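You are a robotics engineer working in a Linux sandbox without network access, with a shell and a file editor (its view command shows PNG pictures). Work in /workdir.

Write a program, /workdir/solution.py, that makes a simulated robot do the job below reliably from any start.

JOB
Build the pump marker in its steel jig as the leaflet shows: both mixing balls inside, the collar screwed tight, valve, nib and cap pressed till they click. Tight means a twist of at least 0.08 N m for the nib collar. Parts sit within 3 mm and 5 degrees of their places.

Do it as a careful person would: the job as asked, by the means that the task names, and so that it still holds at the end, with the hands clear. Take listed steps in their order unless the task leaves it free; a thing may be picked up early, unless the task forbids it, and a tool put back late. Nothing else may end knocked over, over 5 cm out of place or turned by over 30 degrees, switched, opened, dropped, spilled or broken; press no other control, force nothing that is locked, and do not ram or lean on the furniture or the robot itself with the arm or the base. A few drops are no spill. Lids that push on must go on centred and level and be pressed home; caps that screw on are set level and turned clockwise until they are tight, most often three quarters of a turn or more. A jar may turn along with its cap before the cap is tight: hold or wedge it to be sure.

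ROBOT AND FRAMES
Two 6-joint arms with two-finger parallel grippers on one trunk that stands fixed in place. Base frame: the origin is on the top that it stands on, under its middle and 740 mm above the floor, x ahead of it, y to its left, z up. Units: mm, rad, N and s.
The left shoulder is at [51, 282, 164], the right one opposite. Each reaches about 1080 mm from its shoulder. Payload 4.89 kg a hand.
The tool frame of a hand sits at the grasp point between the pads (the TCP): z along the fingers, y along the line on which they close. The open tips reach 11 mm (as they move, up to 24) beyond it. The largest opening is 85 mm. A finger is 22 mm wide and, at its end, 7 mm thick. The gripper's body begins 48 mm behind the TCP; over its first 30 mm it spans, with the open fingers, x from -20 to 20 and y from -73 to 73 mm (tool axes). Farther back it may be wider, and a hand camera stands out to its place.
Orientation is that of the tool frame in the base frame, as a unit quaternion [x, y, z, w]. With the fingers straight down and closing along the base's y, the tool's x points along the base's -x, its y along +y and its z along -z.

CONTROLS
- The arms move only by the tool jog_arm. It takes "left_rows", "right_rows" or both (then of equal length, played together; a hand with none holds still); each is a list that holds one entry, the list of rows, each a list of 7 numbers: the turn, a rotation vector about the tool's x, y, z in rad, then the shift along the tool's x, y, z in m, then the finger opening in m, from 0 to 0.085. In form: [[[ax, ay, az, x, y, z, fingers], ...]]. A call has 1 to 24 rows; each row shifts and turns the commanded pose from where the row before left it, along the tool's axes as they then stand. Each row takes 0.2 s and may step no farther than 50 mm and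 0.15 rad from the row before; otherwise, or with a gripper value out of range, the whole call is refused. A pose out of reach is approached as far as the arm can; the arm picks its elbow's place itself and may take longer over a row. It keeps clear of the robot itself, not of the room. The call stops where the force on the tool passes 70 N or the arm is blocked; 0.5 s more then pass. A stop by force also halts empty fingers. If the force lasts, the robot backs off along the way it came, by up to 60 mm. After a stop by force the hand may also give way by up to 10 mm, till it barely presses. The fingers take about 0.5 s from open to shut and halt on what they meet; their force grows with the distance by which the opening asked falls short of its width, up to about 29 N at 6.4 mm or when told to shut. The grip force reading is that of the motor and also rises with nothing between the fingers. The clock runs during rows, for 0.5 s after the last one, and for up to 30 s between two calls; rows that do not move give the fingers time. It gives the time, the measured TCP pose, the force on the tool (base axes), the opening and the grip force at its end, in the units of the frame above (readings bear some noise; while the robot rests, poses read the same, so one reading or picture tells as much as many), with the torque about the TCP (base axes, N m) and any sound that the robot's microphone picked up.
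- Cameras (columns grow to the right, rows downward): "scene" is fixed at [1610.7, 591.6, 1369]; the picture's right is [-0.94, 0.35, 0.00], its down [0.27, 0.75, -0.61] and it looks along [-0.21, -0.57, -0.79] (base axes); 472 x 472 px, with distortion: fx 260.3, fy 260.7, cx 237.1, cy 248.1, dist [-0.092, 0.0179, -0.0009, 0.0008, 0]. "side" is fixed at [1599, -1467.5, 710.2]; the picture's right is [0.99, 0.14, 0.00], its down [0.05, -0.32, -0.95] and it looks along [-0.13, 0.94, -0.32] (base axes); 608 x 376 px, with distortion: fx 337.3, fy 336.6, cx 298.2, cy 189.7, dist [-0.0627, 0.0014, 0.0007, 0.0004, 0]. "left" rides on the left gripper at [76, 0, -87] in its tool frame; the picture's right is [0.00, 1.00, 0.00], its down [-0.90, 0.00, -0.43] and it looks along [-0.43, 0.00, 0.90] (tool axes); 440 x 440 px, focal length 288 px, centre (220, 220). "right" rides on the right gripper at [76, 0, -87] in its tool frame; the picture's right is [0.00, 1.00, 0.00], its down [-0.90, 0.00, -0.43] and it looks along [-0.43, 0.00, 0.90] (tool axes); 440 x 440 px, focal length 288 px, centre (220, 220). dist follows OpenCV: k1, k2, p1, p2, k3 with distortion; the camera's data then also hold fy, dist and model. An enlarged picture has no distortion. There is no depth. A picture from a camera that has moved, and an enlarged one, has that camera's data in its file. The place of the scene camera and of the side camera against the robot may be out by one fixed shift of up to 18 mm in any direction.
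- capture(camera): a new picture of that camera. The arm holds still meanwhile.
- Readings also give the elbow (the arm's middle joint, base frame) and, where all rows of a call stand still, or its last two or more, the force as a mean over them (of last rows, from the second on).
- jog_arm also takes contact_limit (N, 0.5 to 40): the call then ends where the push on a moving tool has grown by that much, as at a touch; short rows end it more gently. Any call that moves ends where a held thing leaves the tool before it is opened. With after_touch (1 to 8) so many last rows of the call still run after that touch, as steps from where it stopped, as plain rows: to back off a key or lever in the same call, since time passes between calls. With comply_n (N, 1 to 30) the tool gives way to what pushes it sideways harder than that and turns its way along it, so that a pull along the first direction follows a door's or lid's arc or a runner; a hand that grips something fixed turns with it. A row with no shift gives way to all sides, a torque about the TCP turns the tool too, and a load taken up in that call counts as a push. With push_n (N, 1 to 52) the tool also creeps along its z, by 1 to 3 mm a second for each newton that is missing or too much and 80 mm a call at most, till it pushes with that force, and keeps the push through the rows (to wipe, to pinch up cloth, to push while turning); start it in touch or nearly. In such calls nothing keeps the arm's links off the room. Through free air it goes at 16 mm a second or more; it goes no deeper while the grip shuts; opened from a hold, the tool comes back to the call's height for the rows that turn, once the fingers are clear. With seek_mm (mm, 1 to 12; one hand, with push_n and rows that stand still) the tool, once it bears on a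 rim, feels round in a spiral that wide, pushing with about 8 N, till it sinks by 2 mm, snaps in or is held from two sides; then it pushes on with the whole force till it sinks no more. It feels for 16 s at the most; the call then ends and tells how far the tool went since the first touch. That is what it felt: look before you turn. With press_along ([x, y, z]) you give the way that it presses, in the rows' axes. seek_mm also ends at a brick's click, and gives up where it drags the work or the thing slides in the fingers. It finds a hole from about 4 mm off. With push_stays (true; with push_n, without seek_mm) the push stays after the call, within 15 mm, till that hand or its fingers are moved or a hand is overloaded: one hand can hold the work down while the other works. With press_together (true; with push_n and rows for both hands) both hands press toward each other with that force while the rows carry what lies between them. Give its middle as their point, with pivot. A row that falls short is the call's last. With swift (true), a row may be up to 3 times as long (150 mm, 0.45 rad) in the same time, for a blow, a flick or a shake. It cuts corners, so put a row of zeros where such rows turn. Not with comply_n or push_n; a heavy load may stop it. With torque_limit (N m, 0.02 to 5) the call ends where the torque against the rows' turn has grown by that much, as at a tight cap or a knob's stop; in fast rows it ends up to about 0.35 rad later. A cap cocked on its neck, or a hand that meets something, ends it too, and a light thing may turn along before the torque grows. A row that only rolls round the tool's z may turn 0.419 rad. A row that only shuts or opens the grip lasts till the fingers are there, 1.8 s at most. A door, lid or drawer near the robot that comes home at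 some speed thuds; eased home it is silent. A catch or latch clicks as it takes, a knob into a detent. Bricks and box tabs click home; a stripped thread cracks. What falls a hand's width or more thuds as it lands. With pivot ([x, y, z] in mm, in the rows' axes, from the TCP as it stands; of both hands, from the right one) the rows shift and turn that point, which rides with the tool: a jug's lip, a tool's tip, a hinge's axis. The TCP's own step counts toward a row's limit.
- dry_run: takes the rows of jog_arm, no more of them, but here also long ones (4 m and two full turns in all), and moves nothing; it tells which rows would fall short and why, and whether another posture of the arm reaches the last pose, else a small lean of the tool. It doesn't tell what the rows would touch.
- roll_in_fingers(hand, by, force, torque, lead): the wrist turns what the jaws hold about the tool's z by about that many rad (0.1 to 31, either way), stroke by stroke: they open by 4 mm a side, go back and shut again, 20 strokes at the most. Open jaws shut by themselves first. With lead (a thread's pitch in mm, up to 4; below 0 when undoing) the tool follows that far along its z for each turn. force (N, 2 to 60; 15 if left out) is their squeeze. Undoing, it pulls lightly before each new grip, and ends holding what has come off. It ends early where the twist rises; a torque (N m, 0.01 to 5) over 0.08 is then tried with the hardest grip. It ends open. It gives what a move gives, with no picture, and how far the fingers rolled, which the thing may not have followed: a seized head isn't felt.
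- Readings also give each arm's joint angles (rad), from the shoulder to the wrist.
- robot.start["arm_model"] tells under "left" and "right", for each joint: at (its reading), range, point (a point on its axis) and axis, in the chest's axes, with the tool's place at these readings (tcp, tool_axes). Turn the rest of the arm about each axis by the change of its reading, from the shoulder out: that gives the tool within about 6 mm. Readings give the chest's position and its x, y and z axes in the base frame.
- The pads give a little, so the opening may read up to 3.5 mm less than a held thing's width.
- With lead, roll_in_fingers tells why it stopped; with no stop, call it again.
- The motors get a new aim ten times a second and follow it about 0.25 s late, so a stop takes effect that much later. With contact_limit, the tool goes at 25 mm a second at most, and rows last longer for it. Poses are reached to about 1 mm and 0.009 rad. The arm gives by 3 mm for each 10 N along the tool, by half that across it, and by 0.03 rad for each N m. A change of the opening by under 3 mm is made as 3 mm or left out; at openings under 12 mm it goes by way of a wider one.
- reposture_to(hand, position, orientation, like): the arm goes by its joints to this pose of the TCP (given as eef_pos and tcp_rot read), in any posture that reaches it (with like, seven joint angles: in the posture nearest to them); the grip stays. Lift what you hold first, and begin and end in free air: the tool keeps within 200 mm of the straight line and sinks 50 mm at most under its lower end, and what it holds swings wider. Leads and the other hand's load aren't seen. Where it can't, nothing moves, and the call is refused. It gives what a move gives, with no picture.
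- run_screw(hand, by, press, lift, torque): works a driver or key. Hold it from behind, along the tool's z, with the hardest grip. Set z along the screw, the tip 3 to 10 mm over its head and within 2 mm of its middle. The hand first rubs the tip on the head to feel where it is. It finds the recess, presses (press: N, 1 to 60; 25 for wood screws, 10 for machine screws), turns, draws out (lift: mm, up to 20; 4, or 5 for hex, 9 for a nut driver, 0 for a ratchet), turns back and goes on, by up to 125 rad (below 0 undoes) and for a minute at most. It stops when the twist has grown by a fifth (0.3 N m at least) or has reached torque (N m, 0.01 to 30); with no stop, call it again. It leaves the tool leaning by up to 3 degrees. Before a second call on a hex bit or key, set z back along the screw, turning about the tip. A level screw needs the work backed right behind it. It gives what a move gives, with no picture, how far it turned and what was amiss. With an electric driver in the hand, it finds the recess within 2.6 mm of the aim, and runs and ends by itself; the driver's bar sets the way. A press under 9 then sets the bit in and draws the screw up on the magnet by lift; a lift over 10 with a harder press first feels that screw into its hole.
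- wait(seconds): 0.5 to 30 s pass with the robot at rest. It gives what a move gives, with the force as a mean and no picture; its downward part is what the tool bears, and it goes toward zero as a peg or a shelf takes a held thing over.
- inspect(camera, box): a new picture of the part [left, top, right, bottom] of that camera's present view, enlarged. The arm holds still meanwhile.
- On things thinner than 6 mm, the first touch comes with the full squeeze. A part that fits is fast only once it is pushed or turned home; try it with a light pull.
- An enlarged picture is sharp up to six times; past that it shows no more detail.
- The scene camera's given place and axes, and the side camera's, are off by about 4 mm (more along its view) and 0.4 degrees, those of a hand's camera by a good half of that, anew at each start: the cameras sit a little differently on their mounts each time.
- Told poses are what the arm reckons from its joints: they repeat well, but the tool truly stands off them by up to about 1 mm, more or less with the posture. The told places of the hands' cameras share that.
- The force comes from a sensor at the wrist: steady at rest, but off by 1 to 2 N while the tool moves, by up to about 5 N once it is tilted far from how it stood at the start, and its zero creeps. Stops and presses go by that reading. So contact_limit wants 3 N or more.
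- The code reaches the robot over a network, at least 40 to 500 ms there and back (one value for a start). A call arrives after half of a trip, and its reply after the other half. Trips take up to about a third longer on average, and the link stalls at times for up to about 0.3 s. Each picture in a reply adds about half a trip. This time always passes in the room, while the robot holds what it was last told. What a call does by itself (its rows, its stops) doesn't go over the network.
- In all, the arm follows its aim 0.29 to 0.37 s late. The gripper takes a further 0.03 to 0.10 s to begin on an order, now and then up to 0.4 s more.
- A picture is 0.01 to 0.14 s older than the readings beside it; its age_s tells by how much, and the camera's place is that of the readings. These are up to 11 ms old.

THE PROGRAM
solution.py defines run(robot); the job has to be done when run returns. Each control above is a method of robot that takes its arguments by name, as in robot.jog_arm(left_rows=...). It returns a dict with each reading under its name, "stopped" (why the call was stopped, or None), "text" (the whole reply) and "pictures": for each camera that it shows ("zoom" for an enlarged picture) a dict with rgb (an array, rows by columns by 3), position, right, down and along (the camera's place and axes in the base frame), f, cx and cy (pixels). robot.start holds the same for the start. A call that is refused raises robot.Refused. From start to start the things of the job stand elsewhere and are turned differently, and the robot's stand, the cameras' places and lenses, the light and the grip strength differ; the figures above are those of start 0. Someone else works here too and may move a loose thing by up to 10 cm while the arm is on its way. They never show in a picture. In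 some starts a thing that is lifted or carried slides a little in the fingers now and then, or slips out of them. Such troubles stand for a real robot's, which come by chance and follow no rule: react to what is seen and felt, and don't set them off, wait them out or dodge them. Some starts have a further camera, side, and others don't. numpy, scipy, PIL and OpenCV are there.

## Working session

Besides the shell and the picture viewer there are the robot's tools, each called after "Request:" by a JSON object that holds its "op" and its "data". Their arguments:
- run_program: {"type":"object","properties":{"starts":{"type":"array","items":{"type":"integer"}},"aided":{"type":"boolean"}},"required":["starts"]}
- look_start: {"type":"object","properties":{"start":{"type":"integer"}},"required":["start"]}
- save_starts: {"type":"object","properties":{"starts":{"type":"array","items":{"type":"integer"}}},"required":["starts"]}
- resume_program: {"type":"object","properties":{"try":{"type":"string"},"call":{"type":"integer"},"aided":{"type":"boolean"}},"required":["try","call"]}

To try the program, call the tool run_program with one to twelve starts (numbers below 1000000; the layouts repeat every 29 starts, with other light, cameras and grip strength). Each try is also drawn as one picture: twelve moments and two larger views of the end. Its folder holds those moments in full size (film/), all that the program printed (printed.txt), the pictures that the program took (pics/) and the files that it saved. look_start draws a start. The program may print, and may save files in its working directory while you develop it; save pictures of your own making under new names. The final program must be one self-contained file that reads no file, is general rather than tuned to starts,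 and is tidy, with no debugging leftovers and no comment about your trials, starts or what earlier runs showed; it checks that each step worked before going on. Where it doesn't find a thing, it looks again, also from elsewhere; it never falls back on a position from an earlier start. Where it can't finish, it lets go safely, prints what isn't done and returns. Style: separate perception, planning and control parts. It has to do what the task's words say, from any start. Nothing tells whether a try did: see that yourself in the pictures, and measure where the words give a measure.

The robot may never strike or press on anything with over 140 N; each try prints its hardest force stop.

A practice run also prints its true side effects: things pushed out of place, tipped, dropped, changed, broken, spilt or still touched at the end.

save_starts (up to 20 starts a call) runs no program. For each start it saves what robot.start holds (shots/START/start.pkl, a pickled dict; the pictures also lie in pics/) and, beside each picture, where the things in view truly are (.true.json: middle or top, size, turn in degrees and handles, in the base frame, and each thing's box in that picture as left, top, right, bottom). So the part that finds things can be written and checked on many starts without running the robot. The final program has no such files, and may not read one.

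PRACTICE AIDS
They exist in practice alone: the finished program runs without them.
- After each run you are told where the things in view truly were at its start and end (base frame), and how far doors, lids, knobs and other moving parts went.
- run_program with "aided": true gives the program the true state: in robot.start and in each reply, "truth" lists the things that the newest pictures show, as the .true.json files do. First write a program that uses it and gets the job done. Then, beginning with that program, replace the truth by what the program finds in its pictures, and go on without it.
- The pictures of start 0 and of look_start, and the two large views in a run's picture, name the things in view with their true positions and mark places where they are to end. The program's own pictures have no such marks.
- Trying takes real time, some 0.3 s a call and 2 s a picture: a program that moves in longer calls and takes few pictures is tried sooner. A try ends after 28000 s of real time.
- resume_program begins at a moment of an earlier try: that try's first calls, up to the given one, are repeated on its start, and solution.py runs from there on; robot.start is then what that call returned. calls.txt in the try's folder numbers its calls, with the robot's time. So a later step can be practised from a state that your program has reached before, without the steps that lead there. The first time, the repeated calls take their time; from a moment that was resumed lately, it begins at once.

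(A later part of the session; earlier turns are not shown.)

```bash
cd /workdir && cat src/60_job*
```

```text
# ======================================================================================================
# The job
# ======================================================================================================

@dataclass(frozen=True)
class Step:
    """One part of the marker. Heights are those of its foot over the bench."""
    shape: Shape
    words: str
    entered: float      # under this it is guided by the part below
    rest: float         # here it comes to rest by itself
    home: float         # here it sits in the finished marker
    early: float        # it may be let go this far over its rest
    fixing: str = ""


STEPS = [Step(BARREL, "barrel in the jig", 20.0, 6.0, 6.0, 8.0),
         Step(BALL, "first ball in the barrel", 108.0, 101.0, 10.0, 6.0),
         Step(BALL, "second ball in the barrel", 108.0, 101.0, 20.0, 6.0),
         Step(VALVE, "valve pressed in", 103.2, 100.5, 92.8, 1.5, "press"),
         Step(COLLAR, "collar screwed tight", 101.5, 97.6, 91.5, 3.0, "screw"),
         Step(NIB, "nib pressed in", 130.0, 122.0, 120.8, 3.0, "press"),
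         Step(CAP, "cap pressed on", 125.0, 111.5, 110.5, 8.0, "press")]

ATTEMPTS = 7
HARDEST_PRESS = 55.0
THREAD_PITCH = 3.0
TIGHT_TWIST = 0.16


class Builder:
    """Puts the marker together, step by step."""

    def __init__(self, robot):
        self.robot, self.world = robot, World()
        self.arm = Arm(robot, self.world)
        self.scout = Scout(robot, self.arm, self.world)

    def goal(self, step):
        return Goal(self.world.stack[0].pose @ shift(z=step.rest + (step.shape.length - JIG.length) / 2), step.early)

    def height(self, point):
        return point[2] - self.world.stack[0].foot[2]

    def off_axis(self, point):
        return float(np.linalg.norm((point - self.world.stack[0].position)[:2]))

    def take(self, part, grasp):
        """Closes in on a part, looking on the way whether it is still there, and lifts it."""
        relative = inverse(part.pose) @ grasp.pose
        LOG("  take", part.shape.name, grasp.pose[:3, 3], grasp.pose[:3, 2], grasp.pose[:3, 0], grasp.width, grasp.opening)  #DEV
        try:
            self.arm.grip(grasp.opening)
            self.arm.go(grasp.pose @ shift(z=-APPROACH))
            self.scout.track(part)
            for back in (25, 0, 0):
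                target = part.pose @ relative @ shift(z=-back)
                if self.arm.move([target], step=5, feel=5):
                    if apart(self.arm.pose, part.pose @ relative)[0] > 3:
                        raise Trouble(f"the hand met something on its way to the {part.shape.name}")
                    self.arm.move([self.arm.aim @ shift(z=-1.5)])
                    self.scout.track(part)
                    break
                if self.scout.track(part) < 1.5 and back == 0:
                    break
            self.arm.grasp(part, grasp)
        except Trouble:
            self.world.failed_grasps.append(grasp.pose)
            self.arm.withdraw()
            self.world.forget(part)
            raise
        self.arm.move([raised(self.arm.aim, 60)], step=15)

    def lay_down(self, release):
        LOG("  lay", release.pose[:3, 3], release.pose[:3, 2])  #DEV
        self.arm.go(raised(release.pose, 30))
        self.arm.move([raised(release.pose, -2)], step=2, feel=4)
        self.world.things.append(self.arm.let_go(release.opening))

    def fetch(self, step):
        """Gets the step's part into the hand so that it can be put on the stack; lays it down anew if need be."""
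        for _ in range(4):
            part = self.scout.locate(step.shape)
            self.scout.look_round(part)
            grasp = plan_grasp(self.world, part, [self.goal(step)])
            if grasp is not None:
                return self.take(part, grasp)
            regrasp = None if step.shape is BALL else plan_regrasp(self.world, part, [self.goal(step)])
            if regrasp is None:
                self.world.forget(part)
                break
            self.take(part, regrasp[0])
            load, width = self.arm.load, self.arm.load_width
            self.lay_down(plan_release(self.world, load.shape, load.pose, width, [regrasp[1]]) or self.way_to_set_down())
        raise Trouble(f"the {step.shape.name} lies where the fingers can't take it")

    def way_to_set_down(self):
        release = plan_set_down(self.world, self.arm.load.shape, self.arm.load.pose, self.arm.load_width)
        if release is None:
            raise Trouble(f"there is no place to put the {self.arm.load.shape.name} down")
        return release

    def hover(self, step, gap, arrived=True):
        """How to leave the held part on the stack, and the pose from which to do it, `gap` over the stack."""
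        load, width = self.arm.load, self.arm.load_width

        def extra_cost(pose):
            return 4 * apart(self.arm.aim, pose)[1] if arrived else blindness(self.world, pose, load, width)

        release = plan_release(self.world, load.shape, load.pose, width, [self.goal(step)], extra_cost=extra_cost)
        if release is None:
            raise Trouble(f"the {load.shape.name} sits badly in the fingers")
        foot = Thing(load.shape, release.pose @ load.pose).foot[2]
        return release, raised(release.pose, self.world.stack_top() + gap - foot)

    def line_up(self, step):
        """Brings the held part right over the stack."""
        self.arm.go(self.hover(step, 22, arrived=False)[1])
        for turn_number in range(5):
            self.scout.measure_load()
            part = self.arm.carried()
            LOG("   line", (part.foot - self.world.stack[0].position)[:2], np.degrees(part.axis[:2]), TRUTH(self, part))  #DEV
            if turn_number and self.off_axis(part.foot) < 0.9 and (step.shape is BALL or angle_between(part.axis, UP) < 0.025):
                return
            self.arm.move([self.hover(step, 6)[1]], step=10)

    def insert(self, step):
        """Lowers the held part till it rests; gives the opening that lets it go, or None if it met a rim."""
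        release, over = self.hover(step, 3)
        self.arm.move([over], step=2, feel=4)
        touched = self.arm.move([raised(release.pose, 0 if step.shape is BALL else -2)], step=1.5, feel=4)
        LOG("   down", touched, self.arm.carried().foot - self.world.stack[0].position * [1, 1, 0], self.arm.force, TRUTH(self, self.arm.carried()))  #DEV
        if touched and (step.shape is VALVE or self.height(self.arm.carried().foot) > step.entered):
            self.arm.push(3)
            self.arm.relax()
            LOG("   pushed", self.arm.carried().foot[2], self.arm.force)  #DEV
            if self.height(self.arm.carried().foot) > step.entered:
                self.arm.move([raised(release.pose, -2)], step=1.5, feel=4)
                LOG("   down again", self.arm.carried().foot[2], self.arm.force)  #DEV
        if self.height(self.arm.carried().foot) <= step.entered:
            return release.opening
        self.arm.move([raised(over, 10)], step=5)
        return None

    def place(self, step):
        """Leaves the held part on the stack."""
        for _ in range(3):
            self.scout.watch_stack()
            self.line_up(step)
            opening = self.insert(step)
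            if opening is not None:
                self.arm.heard = ""
                return self.arm.let_go(opening)
        raise Trouble(f"the {step.shape.name} does not go into its place")

    def stand_over(self, height, opening):
        """Brings the fingers, straight down and this far open, to a height over the stack."""
        pose = upright_pose(self.world, self.world.stack[0].position * [1, 1, 0] + UP * height, opening)
        if pose is None:
            raise Trouble("there is no room for the hand over the jig")
        self.arm.go(pose)
        self.arm.grip(opening)

    def inspect_top(self, step, highest):
        """Looks at the stack's top part from over it; it must stand straight, with its foot at most so high."""
        part = self.world.stack[-1]
        self.stand_over(part.top[2] + 38, 45)
        self.world.stack.remove(part)
        try:
            play = np.array([1.5, 1.5, 3.0, 0.03, 0.03, 0.03])
            seen = self.scout.measure(part, part.pose, [play, 2.5 * play])
        finally:
            self.world.stack.append(part)
        LOG("  top", step.shape.name, seen.foot - self.world.stack[0].position * [1, 1, 0], np.degrees(seen.axis[:2]), seen.score, TRUTH(self, seen))  #DEV
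        if seen.score < 0.25:
            self.world.forget(part)
            raise Trouble(f"the {step.shape.name} is not on the stack")
        part.pose = seen.pose
        return self.off_axis(seen.position) < 3 and angle_between(seen.axis, UP) < 0.12 and self.height(seen.foot) <= highest

    def seat(self, step, foot):
        self.world.stack[-1].pose = raised(self.goal(step).pose, foot - step.rest)

    def press(self, step):
        """Presses the stack's top part with the shut fingertips till it clicks."""
        arm, part = self.arm, self.world.stack[-1]
        arm.grip(0)
        above, zero = arm.aim, arm.force[2]
        onto = frame(above[:3, :3], part.top + UP * tip_depth(0))
        arm.move([raised(onto, 5)], step=5, feel=4)
        if not arm.move([raised(onto, step.home - self.height(part.foot) - 5)], step=1.5, feel=4):
            arm.move([above])
            raise Trouble(f"the fingertips did not meet the {step.shape.name}")
        while "snap" not in arm.heard and arm.force[2] - zero < HARDEST_PRESS and apart(arm.aim, onto)[0] < 45:
            arm.push(1.5)
            LOG("    press", arm.pose[2, 3] - tip_depth(0), arm.force[2] - zero)  #DEV
        arm.push(1.5)
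        foot = self.height(arm.pose[:3, 3]) - tip_depth(0) - step.shape.length
        LOG("  pressed", foot, step.home, arm.heard, arm.force[2] - zero)  #DEV
        arm.move([above], step=10)
        if foot > step.home + (2.5 if "snap" in arm.heard else 0.7):
            raise Trouble(f"the {step.shape.name} did not click home")

    def screw(self, step):
        """Screws the stack's top part on by its neck and tries the twist."""
        arm, part = self.arm, self.world.stack[-1]
        low, _, radius = part.shape.holds[-1]
        above = arm.aim
        round_it = frame(above[:3, :3], part.foot + UP * (low + 5 + tip_depth(2 * radius)))
        if arm.move([frame(above[:3, :3], round_it[:3, 3] + 28 * UP), round_it], step=5, feel=5):
            raise Trouble(f"the fingers did not get round the {step.shape.name}")
        turned, tight = 0.0, False
        while not tight and turned < 25:
            rolled, resisted = arm.roll(6.0, THREAD_PITCH, 0.12)
            turned += max(rolled, 1.0)
            LOG("   rolled", rolled, resisted, arm.pose[:3, 3], arm.force, arm.torque)  #DEV
            if resisted:
                arm.grip(0)
                tight = arm.twist(TIGHT_TWIST)
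                arm.relax()
                arm.grip(2 * radius + 12)
        arm.grip(45)
        arm.move([raised(arm.aim, 45)], step=10)
        self.seat(step, step.home + 1)
        if not (self.inspect_top(step, step.home + 2.5) and tight):
            raise Trouble(f"the {step.shape.name} is not screwed tight")

    def drop_ball(self, step):
        inside = self.scout.wanted.count(BALL)
        self.fetch(step)
        self.place(step)
        LOG("  ball", self.arm.heard, self.scout.balls_inside())  #DEV
        if "thud" not in self.arm.heard:
            raise Trouble("the ball was not heard to land")

    def mount(self, step):
        if self.world.stack[-1].shape is not step.shape:
            self.fetch(step)
            part = self.place(step)
            self.world.things.append(part)
            self.world.stack.append(part)
            self.seat(step, min(self.height(part.foot), step.rest + 1))
        else:
            self.scout.watch_stack()
        if not self.inspect_top(step, step.entered):
            self.world.stack.pop()
            raise Trouble(f"the {step.shape.name} sits askew")
        if step.fixing:
            getattr(self, step.fixing)(step)
        self.seat(step, step.home)

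    def free_hand(self):
        """Puts down what the hand holds and gets clear of the things."""
        if self.arm.load is not None:
            with contextlib.suppress(Trouble):
                self.lay_down(self.way_to_set_down())
        self.arm.withdraw()

    def persist(self, action, *arguments):
        """Tries an action again and again till it works."""
        for attempts_left in reversed(range(ATTEMPTS)):
            try:
                return action(*arguments)
            except Trouble as trouble:
                LOG("TROUBLE", str(trouble), TRUTH(self))  #DEV
                self.free_hand()
                if not attempts_left:
                    raise

    def build(self, steps):
        """Does the steps in their order, and takes each one that is done off the list."""
        self.persist(self.scout.begin, [step.shape for step in steps])
        while steps:
            LOG("STEP", steps[0].words, self.arm.reply["time"], NOW())  #DEV
            self.persist(self.drop_ball if steps[0].shape is BALL else self.mount, steps[0])
            if steps[0].shape is BALL:
                self.scout.wanted.remove(BALL)
            steps.pop(0)


def run(robot):
    builder, steps = Builder(robot), list(STEPS)
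    try:
        builder.build(steps)
    except (Trouble, robot.Refused) as trouble:
        print(f"Stopped, because {trouble}. Not done: {', '.join(step.words for step in steps)}.")
    else:
        print("The marker is built.")
    builder.free_hand()
    LOG("END", builder.arm.reply["time"], NOW())  #DEV
```

```bash
cd /workdir && cat src/57_scout* src/28_measure*
```

```text
class Scout:
    """Goes and looks, to keep the world up to date. The right hand stands by and watches the stack from the side."""

    SEEN = 0.33

    def __init__(self, robot, arm, world):
        self.arm, self.world = arm, world
        self.watcher = Hand(robot, "right")
        self.camera, self.side_camera = (Camera(hand, [arm, self.watcher], robot.start["pictures"][hand.side])
                                         for hand in (arm, self.watcher))
        self.tone, self.views, self.wanted = None, [], []

    def begin(self, parts):
        """Finds the jig and the parts, and sets both cameras right by the jig."""
        self.wanted = list(parts)
        self.post_watcher(PARKED)
        for _ in self.surveys():
            if self.world.stack and self.calibrate():
                break
        else:
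            raise Trouble("the jig is not to be seen")
        for view in self.views:
            view.pose = view.told @ self.camera.correction
        self.take_in()
        self.post_watcher(watching(self.world.stack[0].position + 110 * UP))

    def post_watcher(self, pose):
        if self.watcher.follow([pose]):
            raise Trouble("the right hand did not get to its place")
        self.world.forget(self.world.one(OTHER_HAND))
        self.world.things.append(Thing(OTHER_HAND, self.watcher.pose))

    def visit(self, pose):
        """Goes to a pose if there is a way; tells whether there was."""
        route = self.arm.route_to(pose) if self.world.room(pose, self.arm.width) > 10 else None
        if route is not None:
            self.arm.move(route)
        return route is not None

    def surveys(self):
        """Looks over the bench from more and more places, and yields what shows after each round."""
        self.views = []
        if self.arm.load is None:
            self.arm.grip(85)
        for stations in SURVEY_ROUNDS:
            self.views += [self.camera.view(box) for pose, boxes in stations if self.visit(pose) for box in boxes]
            if self.views:
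                self.tone = self.tone or bench_tone(self.views)
                yield self.take_in()

    def take_in(self):
        """Renews the world from the pictures of the survey."""
        survey, world = Survey(self.views, self.tone), self.world
        for jig in survey.likeliest(JIG, 1):
            if not world.stack:
                world.stack = [Thing(JIG, level_pose(jig))]
            elif apart(jig.pose, world.stack[0].pose)[0] > 5 or abs(wrap(bearing((inverse(jig.pose) @ world.stack[0].pose)[:, 0]), math.pi / 3)) > 0.08:
                world.move_stack(level_pose(jig))
        survey.accept(world.stack)
        elsewhere = [thing.shape for thing in world.stack + [self.arm.load] if thing is not None]
        survey.find_parts(list((collections.Counter(self.wanted) - collections.Counter(elsewhere)).elements()))
        world.things = survey.things + [world.one(OTHER_HAND)]
        LOG(" survey", len(self.views), [(t.shape.name, t.position.round().tolist(), round(t.score, 2)) for t in survey.things if t.shape is not RING])  #DEV
        return survey

    def calibrate(self):
        jig = self.world.stack[0]
        views = [self.camera.view_of(jig.position, 65) for yaw in (-math.pi / 2, 0, math.pi / 2) for slant in (0.0, 0.5)
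                 if self.visit(viewpoint(jig.position, 240, yaw, slant))]
        if len(views) < 3:
            return False
        correction, fitted = calibrate(views, jig)
        LOG(" calib", len(views), correction[:3, 3], turn_vector(correction) * 1000, fitted.position, fitted.score)  #DEV
        if fitted.score < self.SEEN:
            return False
        self.camera.correction, jig.pose = correction, fitted.pose
        return True

    def views_of(self, thing, slants):
        if self.arm.load is None and self.arm.opening < 85:
            self.arm.grip(85)
        return [self.camera.view_of(thing.position, thing.shape.reach + 16)
                for pose in close_views(self.world, thing, slants) if self.visit(pose)]

    def look_closely(self, part):
        """Measures how a roughly known part lies; tells whether it is really there."""
        views = []
        for slants in ((0.65, 0.0, -0.65), (-0.95, 0.95)):
            views += self.views_of(part, slants)
            fitted, margin = closer_fit(part, views, self.world.solids(but=part))
            LOG(" close", part.shape.name, len(views), part.position, "->", fitted.position, fitted.axis, fitted.score, margin)  #DEV
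            KEEP("close_" + part.shape.name, views, [fitted])  #DEV
            if fitted.score < self.SEEN:
                return False
            if margin > 0.05:
                break
        part.pose, part.score = grounded(fitted, self.world.one(BOARD)), fitted.score
        return True

    def locate(self, shape):
        """A loose part of this shape, seen closely just now."""
        for part in self.world.loose(shape)[:1]:
            if self.look_closely(part):
                return part
            self.world.forget(part)
        mirages = []
        for survey in self.surveys():
            for part in survey.candidates[shape]:
                self.world.forget(part)
                if all(apart(part.pose, mirage.pose)[0] > 5 for mirage in mirages):
                    self.world.things.append(part)
                    if self.look_closely(part):
                        return part
                    self.world.forget(part)
                    mirages.append(part)
        raise Trouble(f"the {shape.name} is not to be seen")

    def look_round(self, part):
        """Measures the parts that lie close to this one."""
        skin = carry(part.pose, part.shape.coarse_skin)
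        for other in self.world.solids(but=part):
            if other.shape in self.wanted and other not in self.world.stack and other.distance(skin).min() < 18:
                self.look_closely(other)

    def track(self, part):
        """Corrects a part's place by a picture from where the hand is; gives how far it had shifted."""
        view = self.camera.view_of(part.position, part.shape.reach + 10)
        fitted = fit_level_shift(part, view, self.world.solids(but=part))
        LOG("   track", fitted.position - part.position, fitted.score, part.score)  #DEV
        KEEP("track_" + part.shape.name, [view], [fitted])  #DEV
        if fitted.score < 0.5 * part.score:
            raise Trouble(f"the {part.shape.name} is no longer where it was")
        distance, part.pose = apart(part.pose, fitted.pose)[0], fitted.pose
        return distance

    def sees_stack(self):
        """Registers the side camera to the stack; tells whether that still stands where it is known."""
        top = self.world.stack_top()
        view = self.side_camera.view_of(self.world.stack[0].position * [1, 1, 0] + UP * top * 0.4, 62 + 0.2 * top)
        correction, jig = register(view, self.world.stack)
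        LOG("  watch", correction[:3, 3], math.degrees(apart(jig.pose, self.world.stack[0].pose)[1]), jig.score)  #DEV
        if jig.score >= self.SEEN:
            self.side_camera.correction = self.side_camera.correction @ correction
            self.world.move_stack(jig.pose)
        return jig.score >= self.SEEN

    def watch_stack(self):
        """Makes sure of where the stack stands, and finds it anew if it has been moved."""
        if self.sees_stack():
            return
        self.arm.withdraw()
        for _ in self.surveys():
            jig = fit_stack(self.views_of(self.world.stack[0], (0.5, 0.0, -0.5)), self.world.stack)
            if jig.score >= self.SEEN:
                self.world.move_stack(jig.pose)
                self.post_watcher(watching(jig.position + 110 * UP))
                if self.sees_stack():
                    return
        raise Trouble("the jig is not to be seen")

    def measure(self, part, pivot, plays):
        """Fits a part on or over the stack to both cameras, with more play if need be; also corrects the stack."""
        top = self.world.stack_top()
        low, high = min(top - 25, part.foot[2]), max(part.top[2], top)
        middle = self.world.stack[0].position * [1, 1, 0] + UP * (low + high) / 2
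        near, far = (camera.view_of(middle, (high - low) / 2 + 8) for camera in (self.camera, self.side_camera))
        stack = self.world.stack[1:] or self.world.stack
        fits = [fit_on_stack(part, pivot, play, stack, near, far) for play in plays]
        fitted, offset, share = fits[1] if fits[1][0].score > fits[0][0].score + 0.04 else fits[0]
        KEEP("measure_" + part.shape.name, [near, far], [fitted] + stack, offset)  #DEV
        if share < 0.25:
            raise Trouble("the stack is no longer where it was")
        self.world.move_stack(shift(*offset[:2]) @ self.world.stack[0].pose)
        self.side_camera.correction = inverse(far.told) @ shift(*offset[:2]) @ far.pose
        return fitted

    def measure_load(self):
        """Measures how the part now sits in the fingers, over the stack."""
        play = np.array([2.5, 0.3, 2.5, 0.01, 0.05, 0.015])
        part = self.measure(self.arm.carried(), self.arm.pose @ shift(z=16), [play, play * [2.5, 1, 2.5, 1, 3, 1]])
        if part.score < 0.25:
            raise Trouble(f"the {part.shape.name} is not to be seen in the fingers")
        self.arm.load.pose = inverse(self.arm.pose) @ part.pose

    def balls_inside(self):
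        barrel = self.world.stack[1]
        self.arm.grip(85)
        for yaw in (-0.7, 0.0, -1.4, 0.7):
            if self.visit(viewpoint(barrel.top, 170, yaw, 0.0)):
                view = self.camera.view_of(barrel.top, 20)
                KEEP("bore", [view], [barrel])  #DEV
                return count_balls(view, barrel)
        raise Trouble("there is no room to look into the barrel")


def fit_level_shift(thing, view, others):
    """The thing as one view shows it, if it has only shifted a little on its ground."""
    x, shares = fit_edges([Sight(view, thing.shape, others)], lambda x: [inverse(view.pose) @ shift(*x) @ thing.pose],
                          [1.5, 1.5], [2, 1.5, 1, 0.6, 0.4, 0.25, 0.2], samples=100, worth=15)
    return Thing(thing.shape, shift(*x) @ thing.pose, shares[0])


def centred(held):
    """A held part's pose (tool frame) as the flat pads leave it: its axis midway between them."""
    axis = held[:3, 2]
    return frame(aligning(axis, unit(axis * [1, 0, 1])) @ held[:3, :3], held[:3, 3] * [1, 0, 1])


def evidence(sights, shares):
    """The length of the edges that were borne out, beyond what chance would give."""
    return sum(sight.seen * (share - 0.25) for sight, share in zip(sights, shares))


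def slid_poses(part, pivot, others, views):
    """The two likeliest poses to which a held part may have slid and swung between the pads (at `pivot`)."""
    sights = [Sight(view, part.shape, others) for view in views]
    held = inverse(pivot) @ part.pose
    along = unit(held[:3, 2] * [1, 0, 1])
    fits = []
    for angle, slide in itertools.product((0, -0.13, 0.13, -0.28, 0.28, -0.45, 0.45), np.arange(-30, 31, 6.0)):
        start = frame(turn([0, angle, 0])) @ shift(*(slide * along)) @ held
        if abs(start[:3, 3] @ start[:3, 2]) > part.shape.length / 2 + 10 or (angle and part.shape is BALL):
            continue

        def moved(x):
            return nudged(pivot, [x[0], 0, x[1], 0, x[2], 0]) @ start

        x, shares = fit_edges(sights, lambda x: [inverse(view.pose) @ moved(x) for view in views], [4, 4, 0.08],
                              [3, 2, 1.2, 0.7], samples=40)
        fits.append((evidence(sights, shares), moved(x)))
    fits.sort(key=lambda fit: -fit[0])
    LOG('     slid', [(round(e), (inverse(pivot) @ p @ inverse(held))[[0, 2], 3].round().tolist(), round(math.degrees(apart(p, part.pose)[1]))) for e, p in fits[:5]])  #DEV
    return [fits[0][1]] + [pose for _, pose in fits if apart(pose, fits[0][1])[0] > 2.5][:1]


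def fit_on_stack(part, pivot, play, stack, near, far):
    """Fits a part and the stack under it to a picture from the working hand and one from the side.

    The part may have shifted along and turned about the axes of `pivot` by about `play` (six numbers). The far
    camera is registered to the stack. Returns the evidence for the part, the part, how far the stack stands off
    its known place as the near camera has it, and the share of edges borne out on the stack's plainest thing.
    """
    fitted = replace(part)
    sights = [Sight(view, part.shape, stack) for view in (near, far)]
    sights += [sight for pair in zip(*(stack_sights(view, stack, [fitted]) for view in (near, far))) for sight in pair]

    def place(x):
        eyes = inverse(near.pose), inverse(shift(*(x[6:9] + x[9:12])) @ far.pose)
        fitted.pose = nudged(pivot, x) @ inverse(pivot) @ part.pose
        return [eye @ pose for pose in [fitted.pose] + [shift(*x[6:9]) @ thing.pose for thing in stack] for eye in eyes]

    widths = [width for width in (4, 3, 2) if width <= 0.8 * max(play)] + [1.5, 1, 0.6, 0.4, 0.25, 0.2]
    x, shares = fit_edges(sights, place, [*play, 1.2, 1.2, 0.6, 0.5, 0.5, 0.5], widths, samples=100, worth=15)
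    place(x)
    fitted.score = float(np.average(shares[:2], weights=[sight.seen + 1e-3 for sight in sights[:2]]))
    LOG('     fit', part.shape.name, x[:3], np.degrees(x[3:6]), 'off', x[6:9], x[9:], np.array(shares), round(evidence(sights[:2], shares)))  #DEV
    return evidence(sights[:2], shares), fitted, x[6:9], np.reshape(shares[2:], (-1, 2)).mean(axis=1).max()


def count_balls(view, barrel):
    """How many balls glint in the dark at the bottom of the barrel, seen from straight above."""
    bottom = barrel.foot + 13 * UP
    scale = view.f / carry(inverse(view.pose), bottom)[2]
    light = np.log(cv2.GaussianBlur(view.rgb.astype(np.float32).mean(axis=2), (0, 0), 0.8 * scale) + 8)
    pixels = np.stack(np.meshgrid(*map(np.arange, view.size)), axis=-1)
    off_axis = np.linalg.norm(view.on_level(pixels, bottom[2]) - bottom, axis=-1)
    light -= np.percentile(light[off_axis < 9], 15)
    peaks = (light == ndimage.maximum_filter(light, int(7 * scale))) & (off_axis < 8)
    LOG("   glints", light[peaks], off_axis[peaks])  #DEV
    return ndimage.label(peaks & (light > 0.35))[1]
```

```bash
cd /workdir && cat src/00_base.py src/10_shapes.py
```

```text
"""Builds the pump marker in its steel jig.

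The left hand does the work; its camera finds every part by fitting a model of the part's edges to
enlarged pictures. Lengths are in mm, angles in rad; a pose is a 4 x 4 matrix in the base frame.

The file has six parts: geometry, models of the things, perception, planning, control, and the job itself.
"""
import collections
import contextlib
import copy
import functools
import itertools
import math
from dataclasses import dataclass, replace

import cv2
import numpy as np
from scipy import ndimage
from scipy.spatial.transform import Rotation


# ======================================================================================================
# Geometry
# ======================================================================================================

UP = np.array([0.0, 0.0, 1.0])


def unit(v):
    v = np.asarray(v, float)
    return v / np.maximum(np.linalg.norm(v, axis=-1, keepdims=True), 1e-12)


def turn(vector):
    return cv2.Rodrigues(np.asarray(vector, float))[0]


def turn_vector(rotation):
    return Rotation.from_matrix(rotation[:3, :3]).as_rotvec()


def frame(rotation=np.eye(3), position=(0.0, 0.0, 0.0)):
    pose = np.eye(4)
    pose[:3, :3], pose[:3, 3] = rotation, position
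    return pose


def shift(x=0.0, y=0.0, z=0.0):
    return frame(position=(x, y, z))


def spin(angle):
    return frame(turn(UP * angle))


def inverse(pose):
    return frame(pose[:3, :3].T, -pose[:3, :3].T @ pose[:3, 3])


def carry(pose, points):
    return np.asarray(points, float) @ pose[:3, :3].T + pose[:3, 3]


def heading(angle):
    return np.array([math.cos(angle), math.sin(angle), 0.0])


def bearing(vector):
    return math.atan2(vector[1], vector[0])


def angle_between(a, b):
    return math.acos(float(np.clip(unit(a) @ unit(b), -1, 1)))


def wrap(angle, period=2 * math.pi):
    return (angle + period / 2) % period - period / 2


def tipped(tilt, towards):
    """The rotation that tips the z axis by `tilt` towards the given compass angle."""
    return turn(UP * towards) @ turn([0, tilt, 0])


def aligning(a, b):
    """The smallest rotation that takes direction a to direction b."""
    axis = np.cross(a, b)
    return turn(unit(axis) * angle_between(a, b)) if np.linalg.norm(axis) > 1e-9 else np.eye(3)


def nudged(pose, twist):
    """The pose moved in its own axes by twist = (x, y, z, turn about x, y, z)."""
    return pose @ frame(turn(twist[3:6]), twist[:3])


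def between(a, b, share):
    """The pose that lies this share of the straight way from a to b."""
    return frame(a[:3, :3] @ turn(share * turn_vector(inverse(a) @ b)), a[:3, 3] + share * (b[:3, 3] - a[:3, 3]))


def apart(a, b):
    """The distance and the angle between two poses."""
    return float(np.linalg.norm(a[:3, 3] - b[:3, 3])), float(np.linalg.norm(turn_vector(inverse(a) @ b)))


def raised(pose, height):
    return shift(z=height) @ pose


def downward(position, yaw=0.0):
    """The pose of the tool with its fingers straight down."""
    return frame(turn(UP * yaw) @ np.diag([-1.0, 1.0, -1.0]), position)


def box_distance(points, low, high):
    """Signed distance of points from a box that is aligned with the axes."""
    beyond = np.maximum(np.asarray(low) - points, points - np.asarray(high))
    return np.linalg.norm(np.maximum(beyond, 0), axis=-1) + np.minimum(beyond.max(axis=-1), 0)


def box_points(low, high, gap):
    axes = [np.linspace(a, b, 2 + int((b - a) / gap)) for a, b in zip(low, high)]
    grid = np.stack(np.meshgrid(*axes, indexing="ij"), axis=-1)
    shell = np.ones(grid.shape[:3], bool)
    shell[1:-1, 1:-1, 1:-1] = False
    return grid[shell]


# ======================================================================================================
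# Models of the things
# ======================================================================================================

class Lathe:
    """A round or six-sided solid about z. Its profile (r, z) runs outwards, up, and back inwards.

    Each point of the profile makes a rim, save the `plain` ones; `smooth` ones show only against the background.
    """

    CELL = 0.1
    RIM = 3.0

    def __init__(self, profile, six_sided=False, plain=(), smooth=()):
        self.profile = np.array(profile, float)
        self.six_sided, self.smooth = six_sided, smooth
        self.rims = [point for i, point in enumerate(self.profile) if point[0] > 0 and i not in plain + smooth]
        self.low = self.profile[:, 1].min() - self.RIM
        size = (self.profile.max(axis=0) + self.RIM - [0, self.low]) / self.CELL
        solid = np.zeros((int(size[1]) + 1, int(size[0]) + 1), np.uint8)
        cv2.fillPoly(solid, [np.round((self.profile - [0, self.low]) / self.CELL).astype(np.int32)], 1)
        self.depth = (ndimage.distance_transform_edt(solid) * self.CELL).astype(np.float32)

    def radius_of(self, points):
        x, y = np.abs(points[..., 0]), np.abs(points[..., 1])
        return np.maximum(x, 0.5 * x + 0.8660254 * y) if self.six_sided else np.hypot(x, y)

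    def contains(self, points):
        rows = np.clip((points[..., 2] - self.low) / self.CELL + 0.5, 0, self.depth.shape[0] - 1).astype(int)
        columns = np.minimum(self.radius_of(points) / self.CELL + 0.5, self.depth.shape[1] - 1).astype(int)
        return self.depth[rows, columns] > 2.5 * self.CELL

    def corners(self, r, z, count=24):
        if self.six_sided:
            count, r = 6, r / 0.8660254
        angles = (np.arange(count) + 0.5) * 2 * math.pi / count
        return np.c_[r * np.cos(angles), r * np.sin(angles), np.full(count, z)]

    def ring(self, r, z, gap):
        """Points and tangents round the solid at one point of its profile."""
        if self.six_sided:
            ends = self.corners(r, z)
            return join(line_samples(a, b, gap) for a, b in zip(ends, np.roll(ends, -1, axis=0)))
        points = self.corners(r, z, max(8, int(2 * math.pi * r / gap)))
        return points, np.c_[-points[:, 1], points[:, 0], np.zeros(len(points))] / r

    def flanks(self, eye, gap):
        """Points and tangents of the other edges: a hexagon's corners, or where a round wall turns away."""
        lines = []
        for i in self.smooth:
            points, tangents = self.ring(*self.profile[i], gap)
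            out, up = ((eye - points) * unit(points * [1, 1, 0])).sum(axis=1), eye[2] - points[:, 2]
            (r0, z0), (r1, z1) = np.diff(self.profile[i - 1:i + 2], axis=0)
            turning = (z0 * out - r0 * up) * (z1 * out - r1 * up) < 0
            lines.append((points[turning], tangents[turning]))
        for (r0, z0), (r1, z1) in zip(self.profile[:-1], self.profile[1:]):
            if math.hypot(r1 - r0, z1 - z0) < 0.7 * gap or z0 == z1 or max(r0, r1) <= 0:
                continue
            if self.six_sided:
                lines += [line_samples(a, b, gap) for a, b in zip(self.corners(r0, z0), self.corners(r1, z1))]
            elif z1 > z0:
                cosine = (r0 + (r1 - r0) * (eye[2] - z0) / (z1 - z0)) / max(math.hypot(eye[0], eye[1]), 1e-6)
                for side in (-1, 1) if abs(cosine) < 1 else ():
                    out = heading(bearing(eye) + side * math.acos(cosine))
                    lines.append(line_samples(out * r0 + UP * z0, out * r1 + UP * z1, gap))
        return lines


def line_samples(a, b, gap):
    count = max(1, int(np.linalg.norm(b - a) / gap))
    return a + np.outer((np.arange(count) + 0.5) / count, b - a), np.tile(unit(b - a), (count, 1))


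def join(pieces):
    return tuple(np.concatenate(column) for column in zip(*pieces))


class Shape:
    """A thing made of lathes. Its frame is at its middle, with z up as it sits in the finished marker.

    `bands` give its outside coarsely, from the foot upwards, as (from z, to z, radius, paint). `holds` are the
    walls that the fingers may take, as (from z, to z, radius). `rests` are the tilts in degrees at which it can
    lie or stand by itself, `leans` those at which it may be propped against something.
    """

    def __init__(self, name, lathes, bands, holds=(), rests=(0,), leans=()):
        self.name, self.bands, self.holds = name, bands, holds
        self.rests, self.leans = list(np.radians(rests)), list(np.radians(leans))
        self.length = max(lathe.profile[:, 1].max() for lathe in lathes)
        self.radius = max(lathe.profile[:, 0].max() / (0.8660254 if lathe.six_sided else 1) for lathe in lathes)
        self.reach = math.hypot(self.length / 2, self.radius)
        self.lathes = lathes
        self.six_sided = any(lathe.six_sided for lathe in lathes)
        self.foot = UP * self.length / 2
        self._rims = {}
        steps = np.cumsum(np.minimum(0.4 * 1.15 ** np.arange(120), 2.0))
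        self._steps = steps[steps < 2 * self.reach].astype(np.float32)
        self.band_corners = [(np.vstack([lathes[0 if i == 0 else -1].corners(radius, z, 16) for z in (low, high)])
                              - self.foot, paint) for i, (low, high, radius, paint) in enumerate(bands)]
        self.coarse_skin = self.skin(6.0)[0]

    def contains(self, points):
        return np.any([lathe.contains(points + self.foot) for lathe in self.lathes], axis=0)

    def distance(self, points):
        """Signed distance of points from the bands."""
        z = points[..., 2] + self.length / 2
        nearest = np.inf
        for i, (low, high, radius, _) in enumerate(self.bands):
            out = self.lathes[0 if i == 0 else -1].radius_of(points) - radius
            up = np.maximum(low - z, z - high)
            nearest = np.minimum(nearest, np.hypot(np.maximum(out, 0), np.maximum(up, 0))
                                 + np.minimum(np.maximum(out, up), 0))
        return nearest

    def skin(self, gap=4.0):
        """Points on the outside of the bands, with the index of each point's band."""
        return join((ring, np.full(len(ring), i))
                    for i, (low, high, radius, _) in enumerate(self.bands)
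                    for z in np.linspace(low, high, 2 + int((high - low) / gap))
                    for ring in [self.lathes[0 if i == 0 else -1].ring(radius, z, gap)[0] - self.foot])

    def hides(self, points, eye):
        """Which of the points the thing itself hides from the eye (both in the thing's frame)."""
        rays = points[:, None] + unit(eye - points)[:, None] * self._steps[None, :, None]
        return self.contains(rays).any(axis=1)

    def edges(self, eye, gap):
        """Points and tangents of the edges that the eye sees, about `gap` apart."""
        gap = 1.25 ** round(math.log(gap, 1.25))
        if gap not in self._rims:
            self._rims[gap] = join(lathe.ring(r, z, gap) for lathe in self.lathes for r, z in lathe.rims)
        points, tangents = join([self._rims[gap]] + [line for lathe in self.lathes
                                                     for line in lathe.flanks(eye + self.foot, gap)])
        points = points - self.foot
        seen = ~self.hides(points, eye)
        return points[seen], tangents[seen]


class Sphere(Shape):
    def __init__(self, name, radius):
        angles = np.linspace(0, math.pi, 25)
        super().__init__(name, [Lathe(np.c_[radius * np.sin(angles), radius * (1 - np.cos(angles))])],
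                         [(0, 2 * radius, radius, "steel")], holds=[(radius - 0.3, radius + 0.3, radius)])
        self.reach = radius
        self.band_corners = [(self.skin(3.0)[0], "steel")]

    def distance(self, points):
        return np.linalg.norm(points, axis=-1) - self.radius

    def skin(self, gap=4.0):
        points = unit(box_points([-self.radius] * 3, [self.radius] * 3, gap)) * self.radius
        return np.vstack([points, -UP * self.radius]), np.zeros(len(points) + 1, int)

    def edges(self, eye, gap):
        points, tangents = self.lathes[0].ring(self.radius, 0.0, gap)
        facing = aligning(UP, unit(eye))
        return points @ facing.T, tangents @ facing.T


class Outline:
    """A flat thing that is known by the border of one face."""

    def __init__(self, name, corners):
        self.name = name
        self.corners = np.array(corners, float)
        self.reach = float(np.linalg.norm(self.corners, axis=1).max())

    def edges(self, eye, gap):
        return join(line_samples(a, b, gap) for a, b in zip(self.corners, np.roll(self.corners, -1, axis=0)))


JIG = Shape("jig", [Lathe([(0, 0), (45, 0), (45, 29), (44, 30), (16.85, 30), (14.85, 28), (14.85, 6), (0, 6)],
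                          six_sided=True)], [(0, 30, 45, "steel")])
BARREL = Shape("barrel", [
    Lathe([(0, 0), (13.4, 0), (14.45, 1), (14.45, 25.6), (0, 25.6)], six_sided=True, plain=(1,)),
    Lathe([(0, 25), (14.15, 25), (14.15, 25.6), (14.15, 39.8), (14.15, 42), (14.15, 45.6), (14.15, 76.1), (14.15, 85),
           (12.2, 85), (12.2, 99), (10.1, 99), (9.4, 98), (9.4, 25.3), (0, 25.3)], plain=(1, 8, 11, 12))],
    [(0, 25.6, 14.45, "black"), (25.6, 39.8, 14.15, "white"), (39.8, 47, 14.15, "pink"), (47, 76.1, 14.15, "black"),
     (76.1, 85, 14.15, "white"), (85, 99, 12.5, "white")], holds=[(26.5, 85, 14.15)], rests=(0, 90), leans=(65,))
BALL = Sphere("ball", 6.0)
VALVE = Shape("valve", [Lathe([(0, 0), (7.9, 0), (9.05, 1.4), (9.05, 12.2), (12.1, 12.2), (12.1, 14.3), (7.45, 14.3),
                               (7.45, 22.4), (6.1, 22.4), (6.1, 16.5), (2, 16.5), (2, 21), (0, 21)], plain=(2, 9, 10))],
              [(0, 12.2, 9.05, "blue"), (12.2, 14.3, 12.1, "blue"), (14.3, 22.4, 7.45, "blue")],
              holds=[(1.4, 12.2, 9.05), (12.2, 14.3, 12.1), (14.3, 22.4, 7.45)], rests=(0, 74, 118, 180))
COLLAR = Shape("collar", [Lathe([(13.7, 0), (15.5, 0), (15.85, 0.5), (15.85, 16.7), (15.85, 19.2), (11.35, 19.2),
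                                 (11.35, 45), (9.2, 45), (8.3, 44), (8.3, 16.5), (13, 16.5), (13, 1), (13.7, 0)],
                                plain=(2, 8, 9, 10, 11, 12))],
               [(0, 19.2, 15.85, "black"), (19.2, 45, 11.35, "black")],
               holds=[(0.5, 19.2, 15.85), (19.2, 45, 11.35)], rests=(0, 100, 180))
NIB = Shape("nib", [Lathe([(0, 0), (7, 0), (8, 0.9), (8, 27.2), (7.3, 29.7), (5.3, 31.4), (2.4, 32), (0, 32)],
                          smooth=(3, 4, 5, 6))],
            [(0, 28, 8, "white"), (28, 32, 7.3, "white")], holds=[(1, 27, 8)], rests=(0, 90))
CAP = Shape("cap", [Lathe([(13, 0), (15.4, 0), (15.4, 47.2), (14.6, 48), (0, 48), (0, 46), (11.6, 46), (11.6, 1.4),
                           (13, 0)], plain=(6, 8))], [(0, 48, 15.4, "pink")], holds=[(0, 47, 15.4)], rests=(0, 90, 180))

BOARD_TOP = 8.0
BOARD = Outline("board", [(x, y, BOARD_TOP) for x, y in ((-75, -100), (75, -100), (75, 100), (-75, 100))])
RING = Shape("ring", [Lathe([(0, 0), (5, 0), (5, 7), (0, 7)])], [(0, 7, 5, "black")])
RING_PLACES = [(44.0, -65.0, BOARD_TOP + 3.5), (44.0, -22.5, BOARD_TOP + 3.5)]
LEAFLET_LEAN = 0.5
LEAFLET_HEIGHT, LEAFLET_DEPTH = 265.0, 193.0
LEAFLET = Outline("leaflet", [(-z * math.tan(LEAFLET_LEAN), y, z) for y, z in
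                              ((-210, 0), (210, 0), (210, LEAFLET_HEIGHT), (-210, LEAFLET_HEIGHT))])


# The hand, in the tool's frame.
CAMERA_MOUNT = frame(turn([0, -0.445, 0]) @ turn(UP * math.pi / 2), (76.0, 0.0, -87.0))
PAD_HALF_WIDTH, PAD_LENGTH = 11.0, 37.5


def tip_depth(opening):
    """How far the fingertips reach beyond the TCP."""
    return 24 - 57.15 + math.sqrt(57.15 ** 2 - (opening / 2 - 6.2) ** 2)


def finger_boxes(opening):
    tip, half = tip_depth(opening), opening / 2
    one = [((-PAD_HALF_WIDTH, half, tip - PAD_LENGTH), (PAD_HALF_WIDTH, half + 7, tip)),
           ((-7.5, half + 7, tip - PAD_LENGTH), (7.5, half + 14, tip - 7)),
           ((-15, half, tip - 50), (15, half + 21, tip - PAD_LENGTH)),
           ((-18, max(half - 8, min(half, 9)), -48), (18, min(half + 43, 75), tip - 45))]
    return one + [((low[0], -high[1], low[2]), (high[0], -low[1], high[2])) for low, high in one]


BODY_BOXES = [((-20, -73, -103), (20, 73, -48)), ((-38, -38, -160), (38, 38, -100)),
              ((-56, -22, -125), (-30, 22, -84)), ((60, -15, -120), (100, 15, -84)), ((37, -6, -130), (75, 6, -105))]
WRIST_BOX = ((-55, -55, -300), (55, 55, -150))
OTHER_HAND = Outline("right hand", [(0, 0, -300), (100, 75, 0)])


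@dataclass(eq=False)
class Thing:
    shape: object
    pose: np.ndarray
    score: float = 0.0

    @property
    def position(self):
        return self.pose[:3, 3]

    @property
    def axis(self):
        return self.pose[:3, 2]

    @property
    def foot(self):
        return carry(self.pose, -self.shape.foot)

    @property
    def top(self):
        return carry(self.pose, self.shape.foot)

    def distance(self, points):
        """Signed distance of points (base frame) from the thing."""
        local = carry(inverse(self.pose), points)
        if self.shape is BOARD:
            return box_distance(local, BOARD.corners[0] - 30 * UP, BOARD.corners[2])
        if self.shape is OTHER_HAND:
            return np.min([box_distance(local, *box) for box in finger_boxes(85) + BODY_BOXES + [WRIST_BOX]], axis=0)
        if self.shape is LEAFLET:
            face = local @ [math.cos(LEAFLET_LEAN), 0, math.sin(LEAFLET_LEAN)]
            back = (local + [LEAFLET_DEPTH, 0, 0]) @ [-0.985, 0, 0.175]
            section = np.maximum.reduce([face, back, local[..., 2] - LEAFLET_HEIGHT])
            return box_distance(np.stack([section, local[..., 1]], axis=-1), (-np.inf, -211), (0, 211))
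        return self.shape.distance(local)
```

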